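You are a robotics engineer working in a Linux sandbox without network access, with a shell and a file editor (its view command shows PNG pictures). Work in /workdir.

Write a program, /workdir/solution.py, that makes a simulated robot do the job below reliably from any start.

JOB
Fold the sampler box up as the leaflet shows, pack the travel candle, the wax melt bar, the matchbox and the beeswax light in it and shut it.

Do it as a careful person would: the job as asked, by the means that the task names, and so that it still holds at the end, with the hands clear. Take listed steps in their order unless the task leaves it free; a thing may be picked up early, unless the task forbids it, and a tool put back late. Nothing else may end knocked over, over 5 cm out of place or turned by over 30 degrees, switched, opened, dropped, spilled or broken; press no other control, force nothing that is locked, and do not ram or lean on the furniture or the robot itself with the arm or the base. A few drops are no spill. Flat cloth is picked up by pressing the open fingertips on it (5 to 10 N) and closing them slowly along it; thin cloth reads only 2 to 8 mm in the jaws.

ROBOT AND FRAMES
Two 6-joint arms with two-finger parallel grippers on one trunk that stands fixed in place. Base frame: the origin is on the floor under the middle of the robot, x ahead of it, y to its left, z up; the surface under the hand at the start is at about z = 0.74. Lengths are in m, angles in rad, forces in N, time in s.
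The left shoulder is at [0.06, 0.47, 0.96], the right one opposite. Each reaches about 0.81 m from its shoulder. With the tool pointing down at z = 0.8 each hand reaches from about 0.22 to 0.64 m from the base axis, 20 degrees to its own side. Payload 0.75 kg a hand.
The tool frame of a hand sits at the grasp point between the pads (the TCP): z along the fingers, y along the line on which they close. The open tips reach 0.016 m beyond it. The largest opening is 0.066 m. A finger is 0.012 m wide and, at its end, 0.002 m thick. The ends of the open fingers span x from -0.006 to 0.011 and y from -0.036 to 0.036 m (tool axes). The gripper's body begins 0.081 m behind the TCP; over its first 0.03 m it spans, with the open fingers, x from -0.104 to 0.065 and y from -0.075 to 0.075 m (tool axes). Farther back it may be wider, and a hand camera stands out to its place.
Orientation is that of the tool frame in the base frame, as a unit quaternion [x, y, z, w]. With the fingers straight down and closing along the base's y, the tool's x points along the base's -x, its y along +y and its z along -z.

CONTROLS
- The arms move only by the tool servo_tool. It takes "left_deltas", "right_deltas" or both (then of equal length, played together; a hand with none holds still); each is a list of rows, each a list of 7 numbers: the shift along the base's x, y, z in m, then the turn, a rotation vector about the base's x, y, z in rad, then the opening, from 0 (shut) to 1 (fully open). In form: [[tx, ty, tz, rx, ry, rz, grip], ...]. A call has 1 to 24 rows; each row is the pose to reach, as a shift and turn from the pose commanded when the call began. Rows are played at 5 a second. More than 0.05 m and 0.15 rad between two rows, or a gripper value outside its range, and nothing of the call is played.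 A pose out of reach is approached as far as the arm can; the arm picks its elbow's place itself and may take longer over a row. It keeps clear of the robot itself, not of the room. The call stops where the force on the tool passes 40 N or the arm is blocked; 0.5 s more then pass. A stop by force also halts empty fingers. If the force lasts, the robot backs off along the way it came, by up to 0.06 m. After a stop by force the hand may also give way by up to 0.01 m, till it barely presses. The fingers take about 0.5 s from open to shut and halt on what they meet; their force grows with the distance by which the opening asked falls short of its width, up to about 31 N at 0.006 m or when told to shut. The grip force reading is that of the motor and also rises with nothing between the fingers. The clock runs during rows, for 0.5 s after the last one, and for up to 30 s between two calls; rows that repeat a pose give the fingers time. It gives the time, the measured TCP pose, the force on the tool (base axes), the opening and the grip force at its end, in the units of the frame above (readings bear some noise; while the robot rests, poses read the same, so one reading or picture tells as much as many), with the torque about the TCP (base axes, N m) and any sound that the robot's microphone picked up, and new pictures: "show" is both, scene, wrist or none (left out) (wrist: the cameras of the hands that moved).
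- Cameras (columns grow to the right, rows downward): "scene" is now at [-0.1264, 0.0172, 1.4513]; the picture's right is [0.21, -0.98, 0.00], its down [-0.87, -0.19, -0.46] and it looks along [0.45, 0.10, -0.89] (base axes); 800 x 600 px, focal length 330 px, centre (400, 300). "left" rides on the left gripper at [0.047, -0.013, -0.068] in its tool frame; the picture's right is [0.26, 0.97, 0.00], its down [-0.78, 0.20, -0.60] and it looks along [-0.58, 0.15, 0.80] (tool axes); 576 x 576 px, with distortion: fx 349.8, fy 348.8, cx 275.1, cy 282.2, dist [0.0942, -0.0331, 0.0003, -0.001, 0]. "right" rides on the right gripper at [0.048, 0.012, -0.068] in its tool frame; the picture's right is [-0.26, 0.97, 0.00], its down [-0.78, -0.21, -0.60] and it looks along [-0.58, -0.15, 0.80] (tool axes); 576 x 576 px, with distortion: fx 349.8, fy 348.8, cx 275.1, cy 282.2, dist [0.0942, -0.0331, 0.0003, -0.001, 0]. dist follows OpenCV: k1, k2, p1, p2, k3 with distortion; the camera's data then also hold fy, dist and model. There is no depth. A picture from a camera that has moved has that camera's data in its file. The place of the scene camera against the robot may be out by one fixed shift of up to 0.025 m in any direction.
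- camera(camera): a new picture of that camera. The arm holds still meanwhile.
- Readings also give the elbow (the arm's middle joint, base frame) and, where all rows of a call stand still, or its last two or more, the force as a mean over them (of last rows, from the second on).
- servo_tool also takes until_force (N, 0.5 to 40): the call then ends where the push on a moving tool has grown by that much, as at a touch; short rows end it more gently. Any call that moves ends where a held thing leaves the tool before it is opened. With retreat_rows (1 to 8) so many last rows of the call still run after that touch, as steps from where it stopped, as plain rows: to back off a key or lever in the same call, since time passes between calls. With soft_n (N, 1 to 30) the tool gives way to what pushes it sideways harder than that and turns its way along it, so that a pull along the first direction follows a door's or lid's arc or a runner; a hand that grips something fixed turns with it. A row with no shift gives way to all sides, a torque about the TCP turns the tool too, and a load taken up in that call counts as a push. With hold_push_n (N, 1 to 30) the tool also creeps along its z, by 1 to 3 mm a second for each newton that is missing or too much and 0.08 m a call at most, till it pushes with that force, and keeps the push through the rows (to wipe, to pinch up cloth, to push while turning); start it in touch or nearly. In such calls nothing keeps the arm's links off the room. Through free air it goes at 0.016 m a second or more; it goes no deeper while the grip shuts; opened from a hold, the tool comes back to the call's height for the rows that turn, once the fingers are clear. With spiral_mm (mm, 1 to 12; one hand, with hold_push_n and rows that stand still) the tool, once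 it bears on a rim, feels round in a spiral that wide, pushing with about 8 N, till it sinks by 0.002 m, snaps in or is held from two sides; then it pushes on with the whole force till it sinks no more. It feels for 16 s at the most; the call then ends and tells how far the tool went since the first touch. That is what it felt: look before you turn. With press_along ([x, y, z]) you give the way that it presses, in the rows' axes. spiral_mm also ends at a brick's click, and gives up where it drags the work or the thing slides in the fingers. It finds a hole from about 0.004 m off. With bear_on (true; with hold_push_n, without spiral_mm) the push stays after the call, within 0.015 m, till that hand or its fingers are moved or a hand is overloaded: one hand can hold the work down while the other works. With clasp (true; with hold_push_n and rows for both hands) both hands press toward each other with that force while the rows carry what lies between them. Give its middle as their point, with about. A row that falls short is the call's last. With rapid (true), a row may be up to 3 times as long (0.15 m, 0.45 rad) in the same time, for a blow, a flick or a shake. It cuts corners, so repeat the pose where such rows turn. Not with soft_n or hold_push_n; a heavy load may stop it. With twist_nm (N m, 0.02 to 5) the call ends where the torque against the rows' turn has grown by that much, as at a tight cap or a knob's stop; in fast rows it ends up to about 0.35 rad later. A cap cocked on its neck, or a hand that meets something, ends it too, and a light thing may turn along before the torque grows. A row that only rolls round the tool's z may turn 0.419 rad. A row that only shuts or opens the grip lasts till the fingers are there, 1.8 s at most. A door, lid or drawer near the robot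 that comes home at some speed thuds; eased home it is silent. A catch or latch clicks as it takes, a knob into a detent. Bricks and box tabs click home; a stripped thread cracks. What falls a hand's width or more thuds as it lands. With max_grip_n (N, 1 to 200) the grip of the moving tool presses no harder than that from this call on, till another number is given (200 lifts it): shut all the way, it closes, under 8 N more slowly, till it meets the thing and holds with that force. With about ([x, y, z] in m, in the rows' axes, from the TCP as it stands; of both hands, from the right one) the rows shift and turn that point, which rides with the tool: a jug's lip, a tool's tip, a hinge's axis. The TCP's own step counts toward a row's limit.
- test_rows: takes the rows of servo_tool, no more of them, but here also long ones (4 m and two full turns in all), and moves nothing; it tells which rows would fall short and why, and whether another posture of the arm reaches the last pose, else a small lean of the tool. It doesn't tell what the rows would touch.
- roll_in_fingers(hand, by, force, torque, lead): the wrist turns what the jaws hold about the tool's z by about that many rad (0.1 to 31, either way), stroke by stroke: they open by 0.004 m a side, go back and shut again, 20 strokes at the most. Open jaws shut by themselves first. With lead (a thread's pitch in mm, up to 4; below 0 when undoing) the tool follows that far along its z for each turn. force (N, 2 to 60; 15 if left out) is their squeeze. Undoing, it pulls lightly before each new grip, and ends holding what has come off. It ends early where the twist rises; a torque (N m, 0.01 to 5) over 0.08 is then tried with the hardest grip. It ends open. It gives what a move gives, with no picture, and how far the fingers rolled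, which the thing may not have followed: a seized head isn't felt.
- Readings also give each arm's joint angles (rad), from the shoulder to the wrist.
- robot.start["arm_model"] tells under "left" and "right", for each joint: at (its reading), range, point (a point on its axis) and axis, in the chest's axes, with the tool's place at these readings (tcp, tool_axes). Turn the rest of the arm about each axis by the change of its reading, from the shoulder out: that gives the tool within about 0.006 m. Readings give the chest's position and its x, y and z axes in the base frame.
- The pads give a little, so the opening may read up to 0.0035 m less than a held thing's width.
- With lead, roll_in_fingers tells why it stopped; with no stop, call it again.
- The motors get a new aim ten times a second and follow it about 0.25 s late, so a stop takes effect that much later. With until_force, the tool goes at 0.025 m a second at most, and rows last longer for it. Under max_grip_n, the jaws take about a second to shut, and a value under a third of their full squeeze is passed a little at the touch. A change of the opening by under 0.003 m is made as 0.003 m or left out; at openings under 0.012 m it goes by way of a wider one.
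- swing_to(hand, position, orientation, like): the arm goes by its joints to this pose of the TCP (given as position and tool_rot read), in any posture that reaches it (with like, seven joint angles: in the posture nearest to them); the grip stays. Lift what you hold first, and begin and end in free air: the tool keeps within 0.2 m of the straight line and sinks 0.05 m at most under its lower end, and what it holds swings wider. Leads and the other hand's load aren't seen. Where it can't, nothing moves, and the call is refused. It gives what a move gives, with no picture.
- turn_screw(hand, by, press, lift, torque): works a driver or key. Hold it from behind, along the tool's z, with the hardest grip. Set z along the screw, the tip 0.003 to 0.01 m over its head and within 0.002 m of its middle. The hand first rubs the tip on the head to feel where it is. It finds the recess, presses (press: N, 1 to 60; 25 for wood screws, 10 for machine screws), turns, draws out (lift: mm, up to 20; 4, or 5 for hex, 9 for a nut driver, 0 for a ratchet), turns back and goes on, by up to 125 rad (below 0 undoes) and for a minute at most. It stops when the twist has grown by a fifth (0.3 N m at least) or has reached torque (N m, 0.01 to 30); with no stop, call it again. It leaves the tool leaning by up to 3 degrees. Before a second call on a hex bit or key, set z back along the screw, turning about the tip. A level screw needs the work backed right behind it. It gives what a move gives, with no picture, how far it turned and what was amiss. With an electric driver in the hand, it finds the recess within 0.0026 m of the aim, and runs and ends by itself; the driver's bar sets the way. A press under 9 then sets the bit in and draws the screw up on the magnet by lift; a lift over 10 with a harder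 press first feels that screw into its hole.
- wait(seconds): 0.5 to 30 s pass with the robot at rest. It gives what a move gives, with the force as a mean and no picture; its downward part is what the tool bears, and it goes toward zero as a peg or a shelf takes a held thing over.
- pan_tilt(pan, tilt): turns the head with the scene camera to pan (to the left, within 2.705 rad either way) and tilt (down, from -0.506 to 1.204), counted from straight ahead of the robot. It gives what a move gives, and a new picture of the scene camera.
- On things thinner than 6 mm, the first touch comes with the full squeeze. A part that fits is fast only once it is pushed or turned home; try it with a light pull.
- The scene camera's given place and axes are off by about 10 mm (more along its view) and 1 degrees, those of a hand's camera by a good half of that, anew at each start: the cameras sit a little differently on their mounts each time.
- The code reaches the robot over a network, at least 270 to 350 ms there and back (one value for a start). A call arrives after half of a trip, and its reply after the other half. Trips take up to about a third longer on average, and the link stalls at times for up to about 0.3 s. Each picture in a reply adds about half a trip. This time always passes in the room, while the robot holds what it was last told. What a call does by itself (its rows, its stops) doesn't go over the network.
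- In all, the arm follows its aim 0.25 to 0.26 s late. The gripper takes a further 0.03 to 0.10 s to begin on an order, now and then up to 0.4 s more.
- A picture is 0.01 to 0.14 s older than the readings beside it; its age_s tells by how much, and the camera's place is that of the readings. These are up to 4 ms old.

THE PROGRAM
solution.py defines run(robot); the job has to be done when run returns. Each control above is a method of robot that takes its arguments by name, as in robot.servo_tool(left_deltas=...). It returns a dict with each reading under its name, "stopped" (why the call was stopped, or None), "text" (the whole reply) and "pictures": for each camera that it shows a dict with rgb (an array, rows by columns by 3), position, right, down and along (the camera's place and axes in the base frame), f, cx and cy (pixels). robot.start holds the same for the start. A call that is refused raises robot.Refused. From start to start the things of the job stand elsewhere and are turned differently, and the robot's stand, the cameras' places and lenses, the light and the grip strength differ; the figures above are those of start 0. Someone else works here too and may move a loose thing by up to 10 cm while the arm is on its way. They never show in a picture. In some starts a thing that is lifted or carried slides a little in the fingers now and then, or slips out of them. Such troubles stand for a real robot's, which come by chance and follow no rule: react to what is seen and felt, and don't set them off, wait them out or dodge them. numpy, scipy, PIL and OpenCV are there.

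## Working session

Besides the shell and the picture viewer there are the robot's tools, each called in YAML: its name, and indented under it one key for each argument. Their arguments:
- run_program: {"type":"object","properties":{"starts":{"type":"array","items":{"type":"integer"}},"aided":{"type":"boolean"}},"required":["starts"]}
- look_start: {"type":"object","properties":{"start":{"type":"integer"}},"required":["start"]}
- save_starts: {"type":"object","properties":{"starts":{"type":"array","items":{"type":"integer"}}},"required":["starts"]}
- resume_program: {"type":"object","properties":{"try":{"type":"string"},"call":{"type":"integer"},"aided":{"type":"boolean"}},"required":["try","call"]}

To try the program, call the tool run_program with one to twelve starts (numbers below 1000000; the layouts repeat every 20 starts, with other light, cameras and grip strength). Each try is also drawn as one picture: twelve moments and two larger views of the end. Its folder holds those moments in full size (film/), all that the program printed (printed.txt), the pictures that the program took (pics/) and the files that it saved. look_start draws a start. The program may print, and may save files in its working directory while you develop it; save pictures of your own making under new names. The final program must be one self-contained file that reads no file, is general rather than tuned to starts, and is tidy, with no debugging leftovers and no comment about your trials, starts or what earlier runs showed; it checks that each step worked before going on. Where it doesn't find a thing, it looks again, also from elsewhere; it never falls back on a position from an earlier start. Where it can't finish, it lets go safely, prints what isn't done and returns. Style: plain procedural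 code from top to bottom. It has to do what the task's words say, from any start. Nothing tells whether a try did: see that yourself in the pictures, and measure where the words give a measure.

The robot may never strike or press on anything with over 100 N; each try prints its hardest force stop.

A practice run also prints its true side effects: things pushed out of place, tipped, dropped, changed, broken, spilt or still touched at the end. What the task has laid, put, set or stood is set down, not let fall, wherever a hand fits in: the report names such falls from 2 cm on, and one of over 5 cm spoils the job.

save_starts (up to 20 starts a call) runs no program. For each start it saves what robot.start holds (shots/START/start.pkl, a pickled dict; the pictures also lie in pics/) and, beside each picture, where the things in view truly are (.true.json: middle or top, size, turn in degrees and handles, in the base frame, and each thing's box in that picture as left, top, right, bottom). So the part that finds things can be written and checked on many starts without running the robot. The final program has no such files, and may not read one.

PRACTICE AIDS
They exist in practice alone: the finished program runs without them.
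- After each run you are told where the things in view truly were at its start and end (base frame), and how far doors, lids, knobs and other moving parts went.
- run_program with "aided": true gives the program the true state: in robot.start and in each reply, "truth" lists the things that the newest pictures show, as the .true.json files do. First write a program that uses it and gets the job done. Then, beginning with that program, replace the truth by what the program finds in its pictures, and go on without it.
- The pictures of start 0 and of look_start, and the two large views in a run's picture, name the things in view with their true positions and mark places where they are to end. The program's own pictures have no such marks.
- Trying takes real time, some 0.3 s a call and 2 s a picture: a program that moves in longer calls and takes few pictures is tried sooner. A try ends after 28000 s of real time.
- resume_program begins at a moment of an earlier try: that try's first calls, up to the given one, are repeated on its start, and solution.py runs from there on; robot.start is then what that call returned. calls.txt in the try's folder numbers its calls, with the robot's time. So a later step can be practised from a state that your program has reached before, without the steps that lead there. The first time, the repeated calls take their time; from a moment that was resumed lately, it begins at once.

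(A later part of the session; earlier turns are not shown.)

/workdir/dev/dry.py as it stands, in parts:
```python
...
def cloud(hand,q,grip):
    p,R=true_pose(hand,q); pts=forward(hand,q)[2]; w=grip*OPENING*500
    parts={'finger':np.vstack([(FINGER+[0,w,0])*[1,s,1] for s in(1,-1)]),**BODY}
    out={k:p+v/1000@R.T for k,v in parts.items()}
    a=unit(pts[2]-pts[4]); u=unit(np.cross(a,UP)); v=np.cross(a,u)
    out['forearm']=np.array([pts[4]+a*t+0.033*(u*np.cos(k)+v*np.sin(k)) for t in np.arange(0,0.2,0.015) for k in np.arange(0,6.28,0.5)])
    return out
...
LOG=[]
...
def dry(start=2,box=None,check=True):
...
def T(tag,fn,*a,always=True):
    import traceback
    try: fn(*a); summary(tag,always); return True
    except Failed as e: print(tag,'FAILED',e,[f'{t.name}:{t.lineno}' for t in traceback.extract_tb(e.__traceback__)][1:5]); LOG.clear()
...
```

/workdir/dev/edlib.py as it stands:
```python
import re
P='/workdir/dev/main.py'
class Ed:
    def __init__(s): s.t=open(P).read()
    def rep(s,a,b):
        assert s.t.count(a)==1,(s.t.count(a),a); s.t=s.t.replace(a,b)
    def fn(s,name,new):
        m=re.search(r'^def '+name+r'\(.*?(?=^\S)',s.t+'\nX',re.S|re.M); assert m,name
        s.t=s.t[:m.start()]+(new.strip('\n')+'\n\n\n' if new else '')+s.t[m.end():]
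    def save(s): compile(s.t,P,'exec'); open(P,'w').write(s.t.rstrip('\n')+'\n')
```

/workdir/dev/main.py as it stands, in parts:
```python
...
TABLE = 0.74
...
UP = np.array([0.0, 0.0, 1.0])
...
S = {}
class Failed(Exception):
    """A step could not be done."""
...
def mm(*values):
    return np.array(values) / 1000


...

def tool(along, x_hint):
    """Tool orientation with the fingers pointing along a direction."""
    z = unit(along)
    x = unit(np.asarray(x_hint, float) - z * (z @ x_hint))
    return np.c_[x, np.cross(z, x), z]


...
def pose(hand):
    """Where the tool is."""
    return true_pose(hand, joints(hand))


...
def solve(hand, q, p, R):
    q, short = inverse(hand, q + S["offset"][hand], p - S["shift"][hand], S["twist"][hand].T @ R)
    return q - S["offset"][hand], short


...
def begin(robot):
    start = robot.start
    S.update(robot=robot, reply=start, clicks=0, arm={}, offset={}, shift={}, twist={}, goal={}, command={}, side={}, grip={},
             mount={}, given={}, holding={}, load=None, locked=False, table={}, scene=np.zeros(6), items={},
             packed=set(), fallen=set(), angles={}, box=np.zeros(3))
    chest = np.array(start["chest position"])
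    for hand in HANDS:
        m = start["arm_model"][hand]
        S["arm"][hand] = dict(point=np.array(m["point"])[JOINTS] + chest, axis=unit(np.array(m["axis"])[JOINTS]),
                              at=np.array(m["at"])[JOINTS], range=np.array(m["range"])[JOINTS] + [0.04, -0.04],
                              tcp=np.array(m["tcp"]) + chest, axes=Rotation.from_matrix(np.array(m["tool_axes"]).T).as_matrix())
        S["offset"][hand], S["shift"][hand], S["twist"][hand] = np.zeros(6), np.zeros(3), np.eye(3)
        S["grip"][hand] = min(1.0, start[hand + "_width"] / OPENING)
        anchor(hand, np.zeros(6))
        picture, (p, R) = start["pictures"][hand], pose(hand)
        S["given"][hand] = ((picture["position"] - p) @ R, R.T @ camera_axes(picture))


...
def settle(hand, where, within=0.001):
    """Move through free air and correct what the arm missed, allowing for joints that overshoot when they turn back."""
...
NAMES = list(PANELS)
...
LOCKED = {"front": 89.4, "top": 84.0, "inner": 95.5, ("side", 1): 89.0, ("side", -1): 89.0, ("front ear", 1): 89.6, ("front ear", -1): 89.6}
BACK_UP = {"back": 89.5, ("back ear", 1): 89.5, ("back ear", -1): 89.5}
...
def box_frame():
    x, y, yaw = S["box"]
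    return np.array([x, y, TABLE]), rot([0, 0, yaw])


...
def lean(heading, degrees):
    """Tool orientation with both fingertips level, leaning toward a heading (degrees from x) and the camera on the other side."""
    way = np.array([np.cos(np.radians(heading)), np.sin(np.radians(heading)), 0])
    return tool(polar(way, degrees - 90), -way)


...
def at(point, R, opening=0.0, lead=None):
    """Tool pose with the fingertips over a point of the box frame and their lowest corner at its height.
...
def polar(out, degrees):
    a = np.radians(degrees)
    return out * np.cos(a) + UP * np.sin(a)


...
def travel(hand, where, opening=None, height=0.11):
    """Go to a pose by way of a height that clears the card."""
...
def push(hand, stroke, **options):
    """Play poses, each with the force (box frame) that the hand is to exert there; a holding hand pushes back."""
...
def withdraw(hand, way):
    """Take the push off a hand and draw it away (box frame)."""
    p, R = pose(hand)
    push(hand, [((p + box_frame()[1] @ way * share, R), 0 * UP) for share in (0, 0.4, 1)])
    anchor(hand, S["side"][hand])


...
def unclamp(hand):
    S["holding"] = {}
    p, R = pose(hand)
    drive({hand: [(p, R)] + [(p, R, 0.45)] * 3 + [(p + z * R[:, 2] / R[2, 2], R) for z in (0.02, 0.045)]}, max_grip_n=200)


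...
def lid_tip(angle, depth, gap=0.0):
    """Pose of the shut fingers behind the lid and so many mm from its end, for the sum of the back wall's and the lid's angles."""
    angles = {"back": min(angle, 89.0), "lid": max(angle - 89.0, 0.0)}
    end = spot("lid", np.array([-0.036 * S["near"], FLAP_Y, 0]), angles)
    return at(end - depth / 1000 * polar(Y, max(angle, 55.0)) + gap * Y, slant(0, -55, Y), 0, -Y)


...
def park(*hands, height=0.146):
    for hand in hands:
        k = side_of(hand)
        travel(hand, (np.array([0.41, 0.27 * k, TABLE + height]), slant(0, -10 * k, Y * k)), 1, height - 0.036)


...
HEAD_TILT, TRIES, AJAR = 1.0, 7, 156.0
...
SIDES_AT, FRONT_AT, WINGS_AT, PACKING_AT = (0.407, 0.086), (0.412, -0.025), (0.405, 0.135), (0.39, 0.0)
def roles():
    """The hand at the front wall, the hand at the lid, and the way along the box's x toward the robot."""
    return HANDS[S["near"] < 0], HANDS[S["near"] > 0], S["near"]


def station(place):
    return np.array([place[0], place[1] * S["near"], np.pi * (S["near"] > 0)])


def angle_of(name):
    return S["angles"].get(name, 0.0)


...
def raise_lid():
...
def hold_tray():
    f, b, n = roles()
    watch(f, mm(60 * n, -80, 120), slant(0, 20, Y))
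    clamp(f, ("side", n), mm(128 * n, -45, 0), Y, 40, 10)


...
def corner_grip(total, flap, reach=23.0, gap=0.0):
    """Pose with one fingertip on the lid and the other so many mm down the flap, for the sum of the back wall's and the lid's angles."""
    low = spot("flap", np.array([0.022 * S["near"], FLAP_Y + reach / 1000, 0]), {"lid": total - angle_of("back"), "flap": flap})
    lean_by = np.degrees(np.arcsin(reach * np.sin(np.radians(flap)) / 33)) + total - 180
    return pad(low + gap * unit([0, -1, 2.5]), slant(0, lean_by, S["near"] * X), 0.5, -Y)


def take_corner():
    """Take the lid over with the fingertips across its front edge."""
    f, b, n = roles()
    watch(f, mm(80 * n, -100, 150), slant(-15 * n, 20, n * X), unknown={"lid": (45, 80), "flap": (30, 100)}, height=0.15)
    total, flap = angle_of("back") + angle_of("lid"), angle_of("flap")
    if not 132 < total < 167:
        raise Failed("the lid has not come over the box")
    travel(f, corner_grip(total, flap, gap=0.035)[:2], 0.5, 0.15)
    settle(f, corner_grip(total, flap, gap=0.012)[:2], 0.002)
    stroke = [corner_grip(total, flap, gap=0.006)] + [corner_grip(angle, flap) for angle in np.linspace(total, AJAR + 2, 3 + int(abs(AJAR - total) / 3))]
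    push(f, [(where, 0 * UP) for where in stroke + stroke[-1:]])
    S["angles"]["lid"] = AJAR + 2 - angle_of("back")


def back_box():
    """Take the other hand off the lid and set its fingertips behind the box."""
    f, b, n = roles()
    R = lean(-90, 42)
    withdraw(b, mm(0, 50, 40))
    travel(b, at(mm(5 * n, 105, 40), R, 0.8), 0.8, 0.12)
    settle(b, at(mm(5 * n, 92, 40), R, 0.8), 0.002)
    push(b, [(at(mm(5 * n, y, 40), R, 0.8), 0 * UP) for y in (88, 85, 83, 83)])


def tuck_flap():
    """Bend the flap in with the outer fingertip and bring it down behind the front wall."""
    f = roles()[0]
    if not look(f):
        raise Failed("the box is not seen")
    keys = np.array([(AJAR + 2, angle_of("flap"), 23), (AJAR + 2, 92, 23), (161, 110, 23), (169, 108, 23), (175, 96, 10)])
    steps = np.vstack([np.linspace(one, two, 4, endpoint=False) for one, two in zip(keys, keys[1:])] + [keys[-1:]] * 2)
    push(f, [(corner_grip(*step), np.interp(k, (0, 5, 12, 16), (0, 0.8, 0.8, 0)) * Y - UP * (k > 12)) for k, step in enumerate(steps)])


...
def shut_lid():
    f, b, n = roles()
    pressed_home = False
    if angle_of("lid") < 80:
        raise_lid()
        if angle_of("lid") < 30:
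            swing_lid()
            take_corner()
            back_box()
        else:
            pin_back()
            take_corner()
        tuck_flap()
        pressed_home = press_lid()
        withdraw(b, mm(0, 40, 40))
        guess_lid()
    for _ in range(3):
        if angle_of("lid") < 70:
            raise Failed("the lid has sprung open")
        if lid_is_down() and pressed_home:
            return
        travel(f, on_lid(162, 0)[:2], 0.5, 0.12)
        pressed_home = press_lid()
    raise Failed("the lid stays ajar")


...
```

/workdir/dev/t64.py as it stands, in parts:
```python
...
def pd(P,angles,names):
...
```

```bash
cd /workdir; head -c 1500 runs/127_start20/printed.txt; echo; head -5 runs/127_start20/calls.txt; ls runs/127_start20; ls -t dev | head -60; ls -d runs/1[12]* | tr '\n' ' '
```

```text
#319 a front=86.3 top=95.3 inner=8.8 l tip=(0 -63 51) miss=(-5 5 17) F=(6 -7 13) w=13 T:front=86 top=95 inner=9 side+=90 fear+=90 bear+=80 side-=90 box=(407 -26 0 180)
#321 b front=87.8 top=98.4 inner=19.6 l tip=(-0 -62 48) miss=(-7 9 25) F=(-4 7 25) w=13 T:top=98 inner=20
#324 c front=87.7 top=97.9 inner=22.8 l tip=(-0 -62 48) miss=(-7 12 31) F=(-6 12 13) w=12 T:inner=23
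#327 look l 0.93 r=(0 -0 -0) d=(1 -1 -1) front=49/49 top=53/57 inner=15/10 T:side+=86 fear+=84 side-=84 fear-=87 
#334 go l tip=(5 -60 50) miss=(-5 -4 3) F=(6 -10 4) w=44 T:front=91 top=64 inner=19 fear+=100 bear-=87
#336 go l tip=(5 -61 45) miss=(-4 -1 8) F=(2 -5 7) w=39 T:top=77 inner=22 side+=88 side-=88
#338 go l tip=(6 -64 34) miss=(-2 2 7) F=(7 -9 5) w=35 T:top=98 side+=90 fear+=92 side-=90
#341 go l tip=(5 -72 17) miss=(-2 3 7) F=(-1 2 7) w=27 T:inner=57 fear+=90 box=(408 -23 0 180)
#343 go l tip=(4 -75 16) miss=(-2 3 6) F=(-8 11 -0) w=21 T:front=89 top=89 inner=73
#345 go l tip=(4 -82 16) miss=(-1 3 6) F=(-7 9 -1) w=9 T:top=74 inner=107 side+=88 side-=88
#347 go l tip=(4 -82 16) miss=(-4 6 18) F=(-4 5 8) w=8 T: box=(409 -22 3 180) tilt=2
#348 heard: click, click
#349 go l tip=(5 -84 4) miss=(-4 5 9) F=(-1 3 8) w=9 T:top=81 inner=99 box=(408 -19 2 180) tilt=1
#355 look l 0.90 r=(-0 0 -0) d=(-1 -5 0) front=89/90 top=88/81 inner=98/98[1]  
#355 clicks 2
#355 saved z

1 1.3 s pan_tilt
2 5.2 s servo_tool
3 5.5 s camera
4 9.6 s servo_tool
5 10.0 s camera
calls.txt
film
film.png
fit0327l.jpg
fit0355l.jpg
log.pkl
pics
printed.txt
solution.py
state_327.pkl
state_355.pkl
state_z.pkl
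trace.txt
views
t76.py
main_v12.py
t75.py
t74.py
main.py
t73.py
t72.py
t71.py
t70.py
main_v11.py
e1.py
t63.py
t65.py
__pycache__
x1.py
main_v10.py
t64.py
t62.py
t61.py
full.py
main_v9.py
e5.py
t55.py
e4.py
e3.py
t60.py
e2.py
main_v8.py
e10.py
e9.py
dry.py
e8.py
t58.py
tr.py
t57.py
t56.py
e7.py
main_v7.py
t54.py
t53.py
t52.py
main_v6.py
ed2.py
t51.py
e6.py
main_twohand.py
t35.py
main_v5.py
t50.py
main_v4.py
edlib.py
main_v3.py
t49.py
ed1.py
t47.py
t48.py
t46.py
cal_093_start18.pkl
cal_093_start1.pkl
cal_096_start9.pkl
runs/110_start12 runs/111_start12 runs/112_start10 runs/112_start11 runs/112_start13 runs/112_start14 runs/112_start15 runs/112_start2 runs/112_start3 runs/112_start5 runs/112_start6 runs/112_start8 runs/113_start13 runs/114_start13 runs/115_start13 runs/116_start13 runs/117_start13 runs/118_start20 runs/118_start21 runs/118_start24 runs/118_start25 runs/118_start27 runs/118_start29 runs/118_start32 runs/118_start35 runs/118_start36 runs/118_start37 runs/118_start38 runs/118_start39 runs/119_start35 runs/120_start35 runs/121_start35 runs/122_start20 runs/122_start29 runs/122_start37 runs/122_start38 runs/122_start39 runs/122_start41 runs/122_start43 runs/122_start46 runs/122_start48 runs/122_start50 runs/122_start53 runs/122_start54 runs/123_start20 runs/124_start20 runs/125_start20 runs/126_start20 runs/127_start20 runs/128_start48 runs/128_start60 runs/128_start61 runs/128_start62 runs/128_start63 runs/128_start64 runs/128_start65 runs/128_start66 runs/128_start67 runs/128_start68 runs/128_start69 runs/128_start70 runs/129_start63 runs/129_start69 runs/129_start71 runs/129_start72 runs/129_start73 runs/129_start74 runs/129_start75 runs/129_start76 runs/129_start77 runs/129_start78 runs/129_start79 runs/129_start80 
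```

```bash
cd /workdir; for r in 113_start13 114_start13 117_start13 119_start35 120_start35 121_start35 123_start20 124_start20; do echo "== $r $(stat -c '%w | %y' runs/$r | sed 's/\.[0-9]* +0000//g; s/2026-12-//g') $(wc -l < runs/$r/calls.txt)"; head -2 runs/$r/printed.txt | cut -c1-200; done; cat dev/full.py; ls dev/*.sh 2>/dev/null; sed -n 1,200p dev/tr.py
```

```text
== 113_start13 26 03:59:45 | 26 04:27:11 564
rest: the move was stopped: stopped in row 4 (left hand): the force on the tool passed its limit at 46 N (the readings are from after the stop); the commanded pose is now the measured one
False
== 114_start13 26 04:29:49 | 26 04:35:03 603
True
== 117_start13 26 04:50:13 | 26 04:55:35 631
True
== 119_start35 26 05:40:17 | 26 05:53:48 280
#265 raise_front l tip=(6 -138 64) miss=(1 -1 -3) F=(-0 -2 -4) w=0 T:front=44 top=12 inner=3 side+=82 fear+=82 bear+=81 side-=85 fear-=87 bear-=87 box=(402 -22 0 -180)
#267 raise_front l tip=(6 -96 74) miss=(-0 -2 -1) F=(4 -7 2) w=0 T:front=75 top=16 inner=4 side+=80 fear+=86
== 120_start35 26 05:54:40 | 26 05:58:15 316
#268 look l 0.92 r=(1 -0 -0) d=(0 -0 -0) front=49/49 top=13/22 inner=58/50 T:side+=84 fear+=82 bear+=81 side-=85 fear-=87 box=(402 -22 0 -180) 
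#272 crease_top l tip=(6 -101 57) miss=(-1 -0 1) F=(6 -6 4) w=0 T:front=63 top=24 fear+=84
== 121_start35 26 06:01:13 | 26 06:03:49 301
#266 raise_front l tip=(5 -147 56) miss=(-1 1 -0) F=(1 -1 -4) w=0 T:front=38 top=11 inner=2 side+=82 fear+=82 bear+=81 side-=85 fear-=87 box=(402 -22 0 -180)
#268 raise_front l tip=(5 -119 73) miss=(-1 -1 -2) F=(5 -5 1) w=15 T:front=62 top=16 inner=4 fear+=83
== 123_start20 26 07:03:16 | 26 07:16:08 328
#318 std front=90.8 top=62.8 inner=44.2 l tip=(4 -66 51) miss=(-10 -2 25) F=(10 -17 20) w=26 T:front=91 top=63 inner=44 side+=86 fear+=97 bear+=80 side-=86 fear-=97 bear-=87 box=(407 -26 0 180)
#320 106 16 front=90.8 top=67.0 inner=39.1 l tip=(4 -65 51) miss=(-12 0 30) F=(-2 -1 26) w=27 T:top=67 inner=39
== 124_start20 26 07:17:20 | 26 07:18:29 326
#318 std front=91.0 top=60.0 inner=40.7 l tip=(4 -59 53) miss=(-10 0 28) F=(10 -17 21) w=15 T:front=91 top=60 inner=41 side+=85 fear+=98 bear+=80 side-=85 box=(407 -26 0 180)
#320 -2 13 front=90.9 top=64.2 inner=36.0 l tip=(4 -58 52) miss=(-9 4 29) F=(-7 9 14) w=16 T:top=64 inner=36
import sys; sys.path.insert(0,'/workdir/dev')
from tr import *
@guarded
def run(robot):
    D.update(quiet=True,loud={'swing_lid'},camera='scene')
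    M.run(robot)
    peek()
dev/last.sh
"""dev only: tracing wrappers round main.py"""
import sys,os,glob,pickle,time,traceback
import main as M
from main import *
def short(n): return n if isinstance(n,str) else n[0].replace('front ','f').replace('back ','b')+('+' if n[1]>0 else '-')
TRUE={'front':'front wall','top':'wall top','inner':'inner wall','back':'back wall','lid':'lid','flap':'lid flap'}
for s,w in ((1,'right'),(-1,'left')):
    TRUE.update({('side',s):w+' side',('front ear',s):w+' front ear',('back ear',s):w+' back ear',('wing',s):w+' lid wing'})
D=dict(calls=0,shown={},loud=set(),quiet=False,t0=time.time(),save=True)
def fm(v,n=1): return '('+' '.join(f'{a:.{n}f}' for a in v)+')'
def truth(): return {x['name'].replace('sampler box ',''):x for x in S['reply'].get('truth',[])}
def true_angles(): t=truth(); return {k:t[v]['now'] for k,v in TRUE.items() if v in t}
def true_box(): t=truth().get('sampler box'); return t and np.r_[t['centre'][:2],np.radians(t['yaw'])]
def tstr():
    t=truth()
    if not t: return ''
    A=true_angles(); s=' '.join(f'{short(k)}={v:.0f}' for k,v in A.items() if abs(D['shown'].get(k,0)-v)>1.5); D['shown'].update({k:v for k,v in A.items() if abs(D['shown'].get(k,0)-v)>1.5})
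    b=t.get('sampler box')
    if b:
        now=np.r_[np.array(b['centre'])*1000-[0,0,741],b['yaw']]
        if np.abs(wrap(now-D.get('box',0),360)).max()>2 or b['tilt']: s+=f" box={fm(now,0)}"+(f" tilt={b['tilt']}" if b['tilt'] else ''); D['box']=now
    return s and 'T:'+s
def inbox(p): o,B=box_frame(); return fm((p-o)@B*1000,0)
def say(*a): print(f"#{D['calls']}",*a,flush=True,file=None if D.get('print') else open('trace.txt','a'))
M.print=lambda *a:(print(*a),say(*a))
def caller(k=2): f=sys._getframe(k); return f.f_code.co_name
O={k:getattr(M,k) for k in('call','read_box','best_fit','push','find_item','find_box','attempt','fit_mount','shut_fingers','calibrate')}
def call(name,**a):
    r=O['call'](name,**a); D['calls']+=1
    for l in r['text'].split('\n'):
        if 'heard' in l: say(l[:60])
    if name=='servo_tool':
        for h in HANDS:
            F=np.array(r[h+'_contact_force']); m=np.linalg.norm(F); D.setdefault('log',[]).append((D['calls'],h,S['command'][h],joints(h),F,np.array(r[h+'_moment']),S['side'][h],S['goal'][h]))
            if m>D.get('force',30):
                f=sys._getframe(1)
                while f.f_back and f.f_code.co_name in('drive','push','settle','travel','shut_fingers'): f=f.f_back
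                say('F',h[0],f'{m:.0f}',fm(F,0),f'{f.f_code.co_name}:{f.f_lineno}',*([fm((pose(h)[0]-S['holding'][h][0][0])*1000),fm(S['side'][h],0)] if h in S['holding'] else []))
    if r.get('stopped') and name=='servo_tool': say('STOP',r['stopped'][:70])
    return r
def best_fit(*a):
    r=O['best_fit'](*a); D.setdefault('fits',[]).extend([r]*(len(a)<5)); return r
def draw(view,x,angles,tag):
    im=(255*(view['rgb'][:,:,::-1]/255.)**0.8).astype(np.uint8).copy()
    cv2.drawContours(im,cv2.findContours(view['arm'].astype(np.uint8),cv2.RETR_LIST,cv2.CHAIN_APPROX_NONE)[0],-1,(255,0,255),1)
    e=visible_edges(corrected(view,x),angles)
    for u,c in zip(e['pixel'],e['crease']): cv2.circle(im,tuple(u.round().astype(int)),1,(255,128,0) if c else (0,200,0),-1)
    cv2.imwrite(f"fit{tag}.jpg",im)
def read_box(hand,view,unknown=None,first=False):
    box,A=S['box'].copy(),dict(S['angles']); t0=time.time(); D['fits']=[]; ok=O['read_box'](hand,view,unknown,first); x,angles,counts,_=max(D['fits'],key=merit); names=list(unknown or {}); TA=true_angles()
    if not D['quiet'] or not ok or names:
        say(f"look {hand[0]} {share_found(counts):.2f}"+('' if ok else ' FAILED'),f"r={fm(np.degrees(x[:3]),0)} d={fm(x[3:6]*1000,0)}",
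          ' '.join(f"{short(k)}={angles.get(k,0):.0f}"+(f"/{TA[k]:.0f}" if k in TA else '')+(f"[{counts[family([k]),0].sum():.0f}]" if counts[family([k]),0].sum()<20 else '') for k in names),
          (D['shown'].update({k:TA[k] for k in names if k in TA}) or tstr()),f'{time.time()-t0:.0f}s'*(time.time()-t0>12),*[f'!{short(k)}={angles.get(k,0):.0f}/{v:.0f}' for k,v in TA.items() if k not in names and abs(angles.get(k,0)-v)>5])
    save(D['calls'])
    new=S['box']; S['box']=box; tag=f"{D['calls']:04d}{hand[0]}"; draw(view,x,angles,tag); S['box']=new
    keep={k:v for k,v in view.items() if k in('rgb','p','R','focal','centre','dist','tcp')}; keep['arm']=view['arm'].astype(np.uint8); keep['table']=S['table'].get(hand)
    os.makedirs('views',exist_ok=True); pickle.dump((keep,A,box,names,TA,true_box(),unknown),open(f"views/{tag}.pkl",'wb'))
    return ok
def rep(h,tag=''):
    r=S['reply']; p,R=pose(h)
    say(tag,h[0],f"tip={inbox(p+R@[0.003,0,0.016])} miss={fm((p-goal(h)[0])@box_frame()[1]*1000,0)} F={fm(np.array(r[h+'_contact_force'])@box_frame()[1],0)} w={r[h+'_width']*1000:.0f}",tstr())
def push(hand,stroke,**o):
    who=caller()
    if who not in D['loud']: return O['push'](hand,stroke,**o)
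    n=D.get('chunk',99)
    for k in range(0,len(stroke),n):
        O['push'](hand,stroke[k:k+n],**o); r=S['reply']; O['call']('camera',camera=D.get('camera',hand)); D['calls']+=1; rep(hand,who)
def find_item(view,name,guess,reach):
    p=O['find_item'](view,name,guess,reach); t=truth().get(name); e=''
    if t and p is not None: e='err '+fm((p[:2]-t['centre'][:2])*1000,0)+f" {np.degrees(wrap(p[2]-np.radians(t['yaw']),np.radians(ITEMS[name]['period']))):.0f}"
    if p is None or not D['quiet']: say('spy',name.split()[-1],p is not None and fm(p[:2]*1000,0),e)
    return p
def find_box(view,*a):
    p,s=O['find_box'](view,*a); say(f'find_box {s:.2f}',fm(p*[1000,1000,57.3],0),tstr()); return p,s
def fit_mount(*a):
    r=O['fit_mount'](*a); say(f'mount {r[1]:.2f}'); return r
def calibrate(sights):
    O['calibrate'](sights); h=sights[-1][0]; o,B=box_frame(); tb=true_box()
    say('cal',h[0],fm(np.degrees(S['offset'][h])),'res',*[fm((true_pose(k,q)[0]-o-B@p)*1000,0) for k,q,p,R in sights if k==h and len(sights)%6==0],tb is not None and fm(np.r_[(S['box']-tb)[:2]*1000,np.degrees(wrap(S['box'][2]-tb[2]))]))
def save(tag):
    pickle.dump((D['calls'],{k:(v.astype(np.float16) if k in('room','busy') else v) for k,v in S.items() if k not in('robot','reply')}),open(f"state_{tag}.pkl",'wb'))
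def attempt(robot,step,*a):
    save(D['calls']); say('==',step.__name__,*a,f"t={S['reply']['time']:.0f} real={time.time()-D['t0']:.0f}"); return O['attempt'](robot,step,*a)
for k in O: setattr(M,k,globals().get(k) if k!='shut_fingers' else O[k])
def resume(robot,run,tag):
    S.update(robot=robot,reply=robot.start,clicks=0,load=None,table={},scene=np.zeros(6),items={},near=1); st=pickle.load(open((glob.glob(f'/workdir/runs/{run}') or sorted(glob.glob(f'/workdir/runs/{run}*')))[0]+f'/state_{tag}.pkl','rb'))
    if isinstance(st,dict): st=(st['calls'],{k:v for k,v in st.items() if k not in('table',)})
    D['calls']=st[0]; S.update(offset=dict.fromkeys(HANDS,np.zeros(6)),locked=st[1]['angles'].get('inner',0)>85); S.update(st[1]); S['angles'].update(LOCKED if S['locked'] else {}); return roles()
def peek(tag='',cam='scene'): call('camera',camera=cam); say(tag,tstr())
def sync(): call('camera',camera='scene'); S['angles'].update(true_angles())
def mark(tag): save(tag); say('saved',tag)
def steps(robot,first,last=99):
    for _,*st in M.STEPS[first:last]:
        if not attempt(robot,*st): return False
    return True
def guarded(fn):
    def run(robot):
        try: fn(robot)
        except Exception as e: print('ERR',repr(e),[f'{t.name}:{t.lineno}' for t in traceback.extract_tb(e.__traceback__)][1:7])
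        mark('z'); pickle.dump(D.get('log'),open('log.pkl','wb'))
    return run
def auto(robot,*cands):
    """resume from whichever (run, call) has the present robot time"""
    for run,c in cands:
        d=sorted(glob.glob(f'/workdir/runs/{run}'))[0]
        t=[float(l.split()[1]) for l in open(d+'/calls.txt') if l.split()[0]==str(c)]
        if t and abs(t[0]-robot.start['time'])<1.2:
            r=resume(robot,run,c); S.setdefault('packed',set(ITEMS) if 'back' in S['angles'] else set()); S.setdefault('fallen',set()); say('resumed',run,c); return (run,c)+r
    raise RuntimeError(f"no candidate for {robot.start['time']}")
```

```bash
cd /workdir/dev; cat > e11.py <<'EOF'
from edlib import *
e=Ed()
e.rep('''def tool(along, x_hint):''','''def through(keys, steps):
    """Rows of numbers that lead through some key rows in so many steps each."""
    return np.vstack([np.linspace(one, two, steps, endpoint=False) for one, two in zip(keys, keys[1:])] + [keys[-1:]])


def tool(along, x_hint):''')
e.rep('locked=False, table={}','locked=False, tucked=False, table={}')
e.fn('swing_lid','''
def prop(hand, end, x, z):
    """Set the open fingertips against the outside of the back wall (end 1) or the front wall (end -1), at a place in mm."""
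    R = lean(-90 * end, 42)
    travel(hand, at(mm(x, 105 * end, z), R, 0.8), 0.8, 0.12)
    settle(hand, at(mm(x, 92 * end, z), R, 0.8), 0.002)
    push(hand, [(at(mm(x, y * end, z), R, 0.8), 0 * UP) for y in (88, 85, 83, 83)])


def swing_lid():
    """Push the lid over the box: near its hinge at first, so that the back wall stands before the wings reach the ears."""
    f, b, n = roles()
    start = angle_of("back") + 0.75 * angle_of("lid")

    def stroke(*keys):
        return [(lid_tip(angle, depth), np.interp(depth, (94, 135), (1.3, 2.6)) * polar(Y, angle + 90)) for angle, depth in through(keys, 6)]

    first = stroke((start, 62), (max(start + 8, 56), 94), (max(start + 12, 74), 135), (100, 135), (116, 129))
    hold_tray()
    travel(b, lid_tip(start, 62, 0.06), 0, 0.19)
    settle(b, lid_tip(start, 62, 0.01), 0.003)
    push(b, first)
    if np.linalg.norm(pose(b)[0] - first[-1][0][0]) > 0.02:
        withdraw(b, mm(0, 150, 20))
        unclamp(f)
        raise Failed("the lid has caught on the box")
    unclamp(f)
    park(f)
    prop(f, -1, -30 * n, 30)
    push(b, stroke((116, 129), (135, 118), (AJAR, 94)))
    withdraw(f, mm(0, -55, 20))
    S["angles"].update(BACK_UP, lid=AJAR - 92)
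''')
e.fn('back_box','')
e.rep('''    if not 132 < total < 167:
        raise Failed("the lid has not come over the box")
    travel(f, corner_grip(total, flap, gap=0.035)[:2], 0.5, 0.15)
''','''    if not 124 < total < 168:
        raise Failed("the lid does not stand ajar over the box")
    over = corner_grip(total, flap, gap=0.035)[:2]
    travel(f, over, 0.5, max(0.15, over[0][2] - TABLE))
''')
e.rep('''unknown={"lid": (45, 80), "flap": (30, 100)}''','''unknown={"lid": (35, 80), "flap": (30, 100)}''')
e.rep('''    keys = np.array([(AJAR + 2, angle_of("flap"), 23), (AJAR + 2, 92, 23), (161, 110, 23), (169, 108, 23), (175, 96, 10)])
    steps = np.vstack([np.linspace(one, two, 4, endpoint=False) for one, two in zip(keys, keys[1:])] + [keys[-1:]] * 2)
    push(f, [(corner_grip(*step), np.interp(k, (0, 5, 12, 16), (0, 0.8, 0.8, 0)) * Y - UP * (k > 12)) for k, step in enumerate(steps)])
''','''    steps = through([(AJAR + 2, angle_of("flap"), 23), (AJAR + 2, 92, 23), (161, 110, 23), (169, 108, 23), (175, 96, 10)], 4)
    stroke = [(corner_grip(*step), np.interp(k, (0, 5, 12, 16), (0, 0.8, 0.8, 0)) * Y - UP * (k > 12)) for k, step in enumerate(steps)]
    push(f, stroke + stroke[-1:])
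    S["tucked"] = True
''')
e.rep('''    if angle_of("lid") < 80:
        raise_lid()
        if angle_of("lid") < 30:
            swing_lid()
            take_corner()
            back_box()
        else:
''','''    if angle_of("lid") < 80 or not S["tucked"]:
        S["tucked"] = False
        raise_lid()
        if angle_of("lid") < 30 or angle_of("back") + angle_of("lid") < 75:
            swing_lid()
            take_corner()
            withdraw(b, mm(0, 50, 40))
            prop(b, 1, 5 * n, 40)
        else:
''')
e.save()
EOF
python e11.py; sed -n '/^def park(/,/^def survey/p' main.py; cat dry.py | head -120
cat > t77.py <<'EOF'
exec(open('/workdir/dev/t64.py').read().split('for st in (2,1):')[0])
LIDP=['lid','flap',('wing',1),('wing',-1)]
for st in (2,1):
    f,b,n=dry(st); S["box"]=station(PACKING_AT); S['locked']=True; S['tucked']=False
    S['angles'].update(LOCKED); S['angles'].update({('back ear',1):88,('back ear',-1):88,('wing',1):90,('wing',-1):90,'flap':58,'back':17,'lid':15})
    base=dict(S['angles'])
    park(f,b); M.hold_tray(); C=cloud(f,S['goal'][f],0.05)
    print('clamp',[(lid,min(pd(v,{**base,'back':89,'lid':lid},LIDP)[0] for v in C.values())) for lid in (27,39,46,52)])
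    for ang,dep in M.through([(28,62),(56,94),(74,135),(100,135),(116,129),(135,118),(156,94)],2):
        q=solve(b,S['goal'][b],*M.lid_tip(ang,dep)); C=cloud(b,q[0],0); A={**base,'back':min(ang,89),'lid':max(ang-89,0)}
        print(ang,dep,round(q[1],4),'table',round(min(v[:,2].min() for k,v in C.items())-TABLE,3),'tip',np.round((M.lid_tip(ang,dep)[0]+0.016*M.lid_tip(ang,dep)[1][:,2]-box_frame()[0])@box_frame()[1]*1000),sorted([(pd(v,A,NAMES),k) for k,v in C.items()],key=lambda x:x[0][0])[:2])
    S['holding']={}; M.unclamp(f); park(f); M.prop(f,-1,-30*n,30); C=cloud(f,S['goal'][f],0.8)
    print('prop table',{k:round(v[:,2].min()-TABLE,3) for k,v in C.items()})
    for fl in (45,58): print('prop',[(lid,min(pd(v,{**base,'back':89,'lid':lid,'flap':fl},LIDP)[0] for v in C.values())) for lid in (27,46,56,67,72,77)])
    f,b,n=dry(st); S["box"]=station(PACKING_AT); S['locked']=True; S['angles'].update(base); park(f,b)
    LOG.clear(); T('shut',M.shut_lid)
EOF
python t77.py 2>&1 | cut -c1-230
```

```text
def park(*hands, height=0.146):
    for hand in hands:
        k = side_of(hand)
        travel(hand, (np.array([0.41, 0.27 * k, TABLE + height]), slant(0, -10 * k, Y * k)), 1, height - 0.036)


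def make_way(*hands):
    """Park those of some hands that are over the middle of the table."""
    park(*[hand for hand in hands if goal(hand)[0][1] * side_of(hand) < 0.25])


def step_aside():
    """Raise both hands out of the scene camera's way."""
    paths = {}
    for hand in HANDS:
        p, R = goal(hand)
        above = (np.r_[p[:2], max(p[2], TABLE + 0.13)], R)
        paths[hand] = between((p, R), above) + swing(hand, above, (np.array([0.33, 0.44 * side_of(hand), TABLE + 0.27]), DOWN))
    drive(paths)


def survey(view, names):
"""dev only: clearances and dry runs of main.py"""
import main as M, pickle, json, sys
from main import *
from scipy.spatial import cKDTree
def _hull(A,B,n=14):
    A,B=np.array(A,float),np.array(B,float); out=[]
    for k in np.linspace(0,1,n):
        Q=A+(B-A)*k
        for a,b in zip(Q,np.roll(Q,-1,0)): out+=list(np.linspace(a,b,max(2,int(np.linalg.norm(b-a)/6)+1)))
    return np.array(out)
def _box(x0,x1,y0,y1,z0,z1):
    g=[np.linspace(a,b,int(abs(b-a)/7)+2) for a,b in((x0,x1),(y0,y1),(z0,z1))]
    P=np.stack(np.meshgrid(*g,indexing='ij'),-1); m=np.ones(P.shape[:3],bool); m[1:-1,1:-1,1:-1]=False; return P[m]
_rect=lambda x0,x1,y0,y1,z:[(x0,y0,z),(x1,y0,z),(x1,y1,z),(x0,y1,z)]
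FINGER=np.vstack([_hull(_rect(-2,7.9,0,2.1,16),_rect(-29,28,4,24,-56),19),_hull(_rect(-29,28,4,24,-56),_rect(-22,22,3,23,-81),5)])
BODY={'rail':_box(-26,26,-76,76,-108,-81),'plate':_box(-44,-26,-30,30,-110,-92),'motor':_box(-48,14,-20,20,-146,-108),
 'cam':np.vstack([_box(40,65,-24,24,-102,-76),_box(26,45,-18,18,-100,-90)]),
 'd405':np.vstack([_hull([(-72,-22,-122),(-72,22,-122),(-88,22,-148),(-88,-22,-148)],[(-112,-22,-100),(-112,22,-100),(-130,22,-128),(-130,-22,-128)],8),_box(-75,-48,-20,20,-146,-122)]),
 'wrist':_box(-28,28,-28,28,-200,-146)}
def cloud(hand,q,grip):
    p,R=true_pose(hand,q); pts=forward(hand,q)[2]; w=grip*OPENING*500
    parts={'finger':np.vstack([(FINGER+[0,w,0])*[1,s,1] for s in(1,-1)]),**BODY}
    out={k:p+v/1000@R.T for k,v in parts.items()}
    a=unit(pts[2]-pts[4]); u=unit(np.cross(a,UP)); v=np.cross(a,u)
    out['forearm']=np.array([pts[4]+a*t+0.033*(u*np.cos(k)+v*np.sin(k)) for t in np.arange(0,0.2,0.015) for k in np.arange(0,6.28,0.5)])
    return out
def panel_dist(P,angles):
    R,t=fold(angles); best=(9,None)
    for i,n in enumerate(NAMES):
        L=(P-t[i])@R[i]; o=cv2.convexHull(PANELS[n]['outline'].astype(np.float32))[:,0]; sd=unit(np.roll(o,-1,0)-o)
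        d=-(sd[:,0]*(L[:,1:2]-o[:,1])-sd[:,1]*(L[:,:1]-o[:,0])).min(1); z=np.abs(L[:,2]-CARD/2)-CARD/2
        dist=np.where((d>0)|(z>0),np.hypot(np.maximum(d,0),np.maximum(z,0)),np.maximum(d,z)).min()
        if dist<best[0]: best=(dist,n)
    return best
def gaps(qs,grips,angles):
    C={h:cloud(h,qs[h],grips[h]) for h in HANDS}; out={}
    lab={h:np.array([k for k,v in C[h].items() for _ in v]) for h in HANDS}; A,B=[np.vstack(list(C[h].values())) for h in HANDS]
    d,i=cKDTree(B).query(A,distance_upper_bound=0.06); k=d.argmin()
    out['hands']=(min(d[k],0.06),f"{lab['left'][k]}/{lab['right'][min(i[k],len(B)-1)]}")
    for h in HANDS:
        body=np.vstack([v for k,v in C[h].items() if k!='finger']); l=lab[h][len(C[h]['finger']):]; k=body[:,2].argmin()
        out['table '+h[0]]=(body[k,2]-TABLE,l[k]); low=body[body[:,2]<TABLE+0.26]
        if len(low): out['card '+h[0]]=panel_dist(low[::2],angles)
    return out

class Rb: pass
LOG=[]
def note(e):
    f=sys._getframe(2); names=[]
    while f and len(names)<6:
        if f.f_code.co_filename.endswith('main.py'): names.append((f.f_code.co_name,f.f_lineno))
        f=f.f_back
    w=names[0][0] if names else ''; names=[n for n in names if n[0] not in('travel','push','settle','shut_fingers')]; w+=f':{names[0][1]}' if names else ''
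    LOG.append({k:(v[0],f'{v[1]} {w}'.strip()) for k,v in e.items()})
def fake_drive(paths,touch=False,**o):
    rows=schedule(paths); S['ncalls']+=(len(rows)+23)//24; S['nrows']+=len(rows)
    for k,row in enumerate(rows):
        for h,st in row.items():
            S['command'][h],S['goal'][h],S['side'][h],S['grip'][h]=st
            q=S['goal'][h]; pts=forward(h,q)[2]; p,R=forward(h,q)[:2]
            lo,hi=S['arm'][h]['range'].T; g=np.minimum(q-lo,hi-q)
            note({'plimt '+h[0]:(g.min(),f'j{g.argmin()}'),'pitch '+h[0]:(abs(q[4]),''),'reach '+h[0]:(0.608-np.linalg.norm(pts[4]-pts[1]),''),'railx '+h[0]:(min((p+R@[0,y,-0.095])[0] for y in(-0.076,0.076)),'')})
        if S['check'] and (k%3==0 or k==len(rows)-1): note({a:(v[0],f'{v[1]} {k}/{len(rows)}') for a,v in gaps(S['goal'],S['grip'],S['angles']).items()})
def after(name,fn):
    old=getattr(M,name)
    def w(*a,**k): r=old(*a,**k); fn(*a,**k); return r
    setattr(M,name,w)
def patch():
    M.drive=fake_drive; M.joints=lambda h:S['goal'][h] if h in S['goal'] else np.array(S['reply'][h+'_joint angles'])[JOINTS]
    M.look=lambda *a,**k:True; M.pose=goal; M.call=lambda *a,**k:None; M.spy=lambda *a:0.0; M.holds=lambda *a:True
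    after('pry',lambda h,name,edge,R,end,*a:S['angles'].update({k:min(0.45*v,M.angle_of(k)+18) if v>30 else 0.4*v for k,v in end.items()}))
    after('sweep',lambda h,name,edge,R,end,*a:S['angles'].update({name:0.6*end}))
    after('swing_ear',lambda h,name,end:S['angles'].update({name:88}))
    after('raise_front',lambda h:S['angles'].update(front=52,top=50,inner=24))
    after('roll',lambda *h:S.update(clicks=2) or S['angles'].update(front=90,top=90,inner=90))
    after('withdraw',lambda h,way:S['angles'].update(back=89,lid=84,flap=92) if abs(way[1]+0.04)<1e-6 else None)
    after('lift_lid',lambda h,*a:S['angles'].update(back=22,lid=10))
def dry(start=2,box=None,check=True):
    r=Rb(); r.start=pickle.load(open(f'/workdir/shots/{start}/start.pkl','rb')); begin(r); t={}
    for cam in ('scene','left','right'): t.update({x['name']:x for x in json.load(open(f'/workdir/shots/{start}/pics/000_{cam}.true.json'))['things']})
    T=lambda n:np.r_[t[n]['centre'][:2],np.radians(t[n]['yaw'])]
    S.update(box=T('sampler box') if box is None else np.r_[box[:2],np.radians(box[2])],check=check,ncalls=0,nrows=0,items={n:T(n) for n in ITEMS if n in t},things=t); LOG.clear()
    S['near']=1 if np.cos(S['box'][2])<0 else -1
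    S['room']=np.ones((341,341)); change=way_to(station(SIDES_AT))
    S["busy"] = M.clearance(footprint(box_parts(), [S["box"] + share * change for share in shares(change)] + [station(FRONT_AT)]))
    step_aside(); LOG.clear()
    return roles()
LIM={'plimt':0.2,'railx':0.2,'hands':0.025,'table':0.03,'card ':0.012,'pitch':0.25,'reach':0.012}
def summary(tag='',always=True):
    worst={}
    for e in LOG:
        for k,v in e.items():
            if k not in worst or v[0]<worst[k][0]: worst[k]=v
    LOG.clear(); s=' '.join(f"{k}={v[0]*(57.3 if k[0]=='p' else 1000):.0f}({v[1]})" for k,v in sorted(worst.items()) if v[0]<LIM[k[:5]])
    if s or always: print(tag,'|',s)
def T(tag,fn,*a,always=True):
    import traceback
    try: fn(*a); summary(tag,always); return True
    except Failed as e: print(tag,'FAILED',e,[f'{t.name}:{t.lineno}' for t in traceback.extract_tb(e.__traceback__)][1:5]); LOG.clear()
def detail(*names):
    for name in names:
        def mk(name,old):
            def w(*a,**k):
                summary('   ..',False); r=old(*a,**k); summary(f'   {name} {a[0][0]} {a[1] if len(a)>1 and isinstance(a[1],(str,tuple)) and isinstance(a[1][0],str) else ""}',False); return r
            return w
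        setattr(M,name,mk(name,getattr(M,name)))
def short(n): return n if isinstance(n,str) else n[0].replace('front ','f').replace('back ','b')+('+' if n[1]>0 else '-')
def synth(hand,where=None):
    for h in HANDS: S['reply'][h+'_width']=S['grip'][h]*OPENING
    p,R=goal(hand); gp,gR=S['given'][hand]
    v=make_view(S['robot'].start['pictures'][hand]); v.update(p=p+R@gp,R=R@gR,tcp=p); mark_arms(v,hand); return v
def quality(v,angles,names,target=None):
    e=visible_edges(v,angles); prior=np.r_[0.01,0.01,0.04,0.01,0.01,0.004,[10.0]*len(names)]
    def f(x):
        R,t=fold({**angles,**{n:angles.get(n,0)+d for n,d in zip(names,x[6:])}})
        return (project(corrected(v,x),np.einsum('nij,nj->ni',R[e['panel']],e['flat'])+t[e['panel']])*e['normal']).sum(1)
    x=np.zeros(len(prior)); J=np.stack([(f(x+d)-f(x))/0.01 for d in np.diag(prior)*0.01],1); w=np.where(e['crease'],0.2,1)/4.0**2
    sd=np.sqrt(np.diag(np.linalg.inv(J.T@(J*w[:,None])+np.eye(len(x)))))*prior
    cut=[(np.isin(e['panel'],family([n]))&~e['crease']).sum() for n in names]
    return (~e['crease']).sum(),e['crease'].sum(),sd,cut
clamp [(27, 0.032), (39, 0.008), (46, -0.001), (52, -0.001)]
28.0 62.0 0.0 table 0.044 tip [-36. 220.  51.] [((-0.001, 'lid'), 'finger'), ((0.021, 'flap'), 'rail')]
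42.0 78.0 0.0 table 0.072 tip [-36. 183.  78.] [((-0.001, 'lid'), 'finger'), ((0.018, 'flap'), 'rail')]
56.0 94.0 0.0 table 0.09 tip [-36. 139.  97.] [((-0.001, 'lid'), 'finger'), ((0.008, 'flap'), 'rail')]
65.0 114.5 0.0 table 0.08 tip [-36. 115.  87.] [((-0.001, 'lid'), 'finger'), ((0.01, 'lid'), 'plate')]
74.0 135.0 0.0 table 0.065 tip [-36.  97.  72.] [((-0.001, 'lid'), 'finger'), ((0.015, 'flap'), 'd405')]
87.0 135.0 0.0 table 0.068 tip [-36.  82.  75.] [((-0.001, 'lid'), 'finger'), ((0.034, ('wing', -1)), 'd405')]
100.0 135.0 0.0 table 0.068 tip [-36.  76.  75.] [((-0.001, 'lid'), 'finger'), ((0.059, 'lid'), 'd405')]
108.0 132.0 0.0 table 0.071 tip [-36.  73.  77.] [((0.0, 'lid'), 'finger'), ((0.078, ('side', -1)), 'rail')]
116.0 129.0 0.0 table 0.073 tip [-36.  69.  79.] [((-0.001, 'lid'), 'finger'), ((0.077, ('side', -1)), 'rail')]
125.5 123.5 0.0 table 0.075 tip [-36.  62.  82.] [((0.0, 'lid'), 'finger'), ((0.074, ('side', -1)), 'rail')]
135.0 118.0 0.0 table 0.076 tip [-36.  54.  83.] [((0.0, 'lid'), 'finger'), ((0.07, ('side', -1)), 'rail')]
145.5 106.0 0.0 table 0.078 tip [-36.  40.  85.] [((0.0, 'lid'), 'finger'), ((0.066, ('side', -1)), 'cam')]
156.0 94.0 0.0 table 0.076 tip [-36.  25.  82.] [((0.0, 'lid'), 'finger'), ((0.055, ('wing', -1)), 'cam')]
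prop table {'finger': np.float64(0.03), 'rail': np.float64(0.09), 'plate': np.float64(0.133), 'motor': np.float64(0.118), 'cam': np.float64(0.06), 'd405': np.float64(0.17), 'wrist': np.float64(0.137), 'forearm': np.float64(0.173)}
prop [(27, 0.051), (46, 0.037), (56, 0.032), (67, 0.007), (72, 0.0), (77, -0.001)]
prop [(27, 0.05), (46, 0.047), (56, 0.03), (67, 0.008), (72, 0.001), (77, -0.001)]
shut | card r=-1(flap 6/26 push:1780) hands=45(rail/d405 4/5 push:1006)
clamp [(27, 0.032), (39, 0.008), (46, -0.001), (52, -0.001)]
28.0 62.0 0.0 table 0.044 tip [ 36. 220.  51.] [((-0.001, 'lid'), 'finger'), ((0.021, 'flap'), 'rail')]
42.0 78.0 0.0 table 0.072 tip [ 36. 183.  78.] [((-0.001, 'lid'), 'finger'), ((0.018, 'flap'), 'rail')]
56.0 94.0 0.0 table 0.09 tip [ 36. 139.  97.] [((-0.001, 'lid'), 'finger'), ((0.008, 'flap'), 'rail')]
65.0 114.5 0.0 table 0.08 tip [ 36. 115.  87.] [((-0.001, 'lid'), 'finger'), ((0.01, 'lid'), 'plate')]
74.0 135.0 0.0 table 0.065 tip [36. 97. 72.] [((-0.001, 'lid'), 'finger'), ((0.015, 'flap'), 'd405')]
87.0 135.0 0.0 table 0.068 tip [36. 82. 75.] [((-0.001, 'lid'), 'finger'), ((0.034, ('wing', 1)), 'd405')]
100.0 135.0 0.0 table 0.068 tip [36. 76. 75.] [((-0.001, 'lid'), 'finger'), ((0.059, 'lid'), 'd405')]
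108.0 132.0 0.0 table 0.071 tip [36. 73. 77.] [((0.0, 'lid'), 'finger'), ((0.078, ('side', 1)), 'rail')]
116.0 129.0 0.0 table 0.073 tip [36. 69. 79.] [((-0.001, 'lid'), 'finger'), ((0.077, ('side', 1)), 'rail')]
125.5 123.5 0.0 table 0.075 tip [36. 62. 82.] [((0.0, 'lid'), 'finger'), ((0.074, ('side', 1)), 'rail')]
135.0 118.0 0.0 table 0.076 tip [36. 54. 83.] [((0.0, 'lid'), 'finger'), ((0.07, ('side', 1)), 'rail')]
145.5 106.0 0.0 table 0.078 tip [36. 40. 85.] [((0.0, 'lid'), 'finger'), ((0.066, ('side', 1)), 'cam')]
156.0 94.0 0.0 table 0.076 tip [36. 25. 82.] [((0.0, 'lid'), 'finger'), ((0.055, ('wing', 1)), 'cam')]
prop table {'finger': np.float64(0.03), 'rail': np.float64(0.09), 'plate': np.float64(0.133), 'motor': np.float64(0.118), 'cam': np.float64(0.06), 'd405': np.float64(0.17), 'wrist': np.float64(0.137), 'forearm': np.float64(0.174)}
prop [(27, 0.051), (46, 0.037), (56, 0.032), (67, 0.007), (72, 0.0), (77, -0.001)]
prop [(27, 0.05), (46, 0.047), (56, 0.03), (67, 0.008), (72, 0.001), (77, -0.001)]
shut | card l=-1(flap 6/26 push:1780) hands=45(d405/rail 4/5 push:1006)
```

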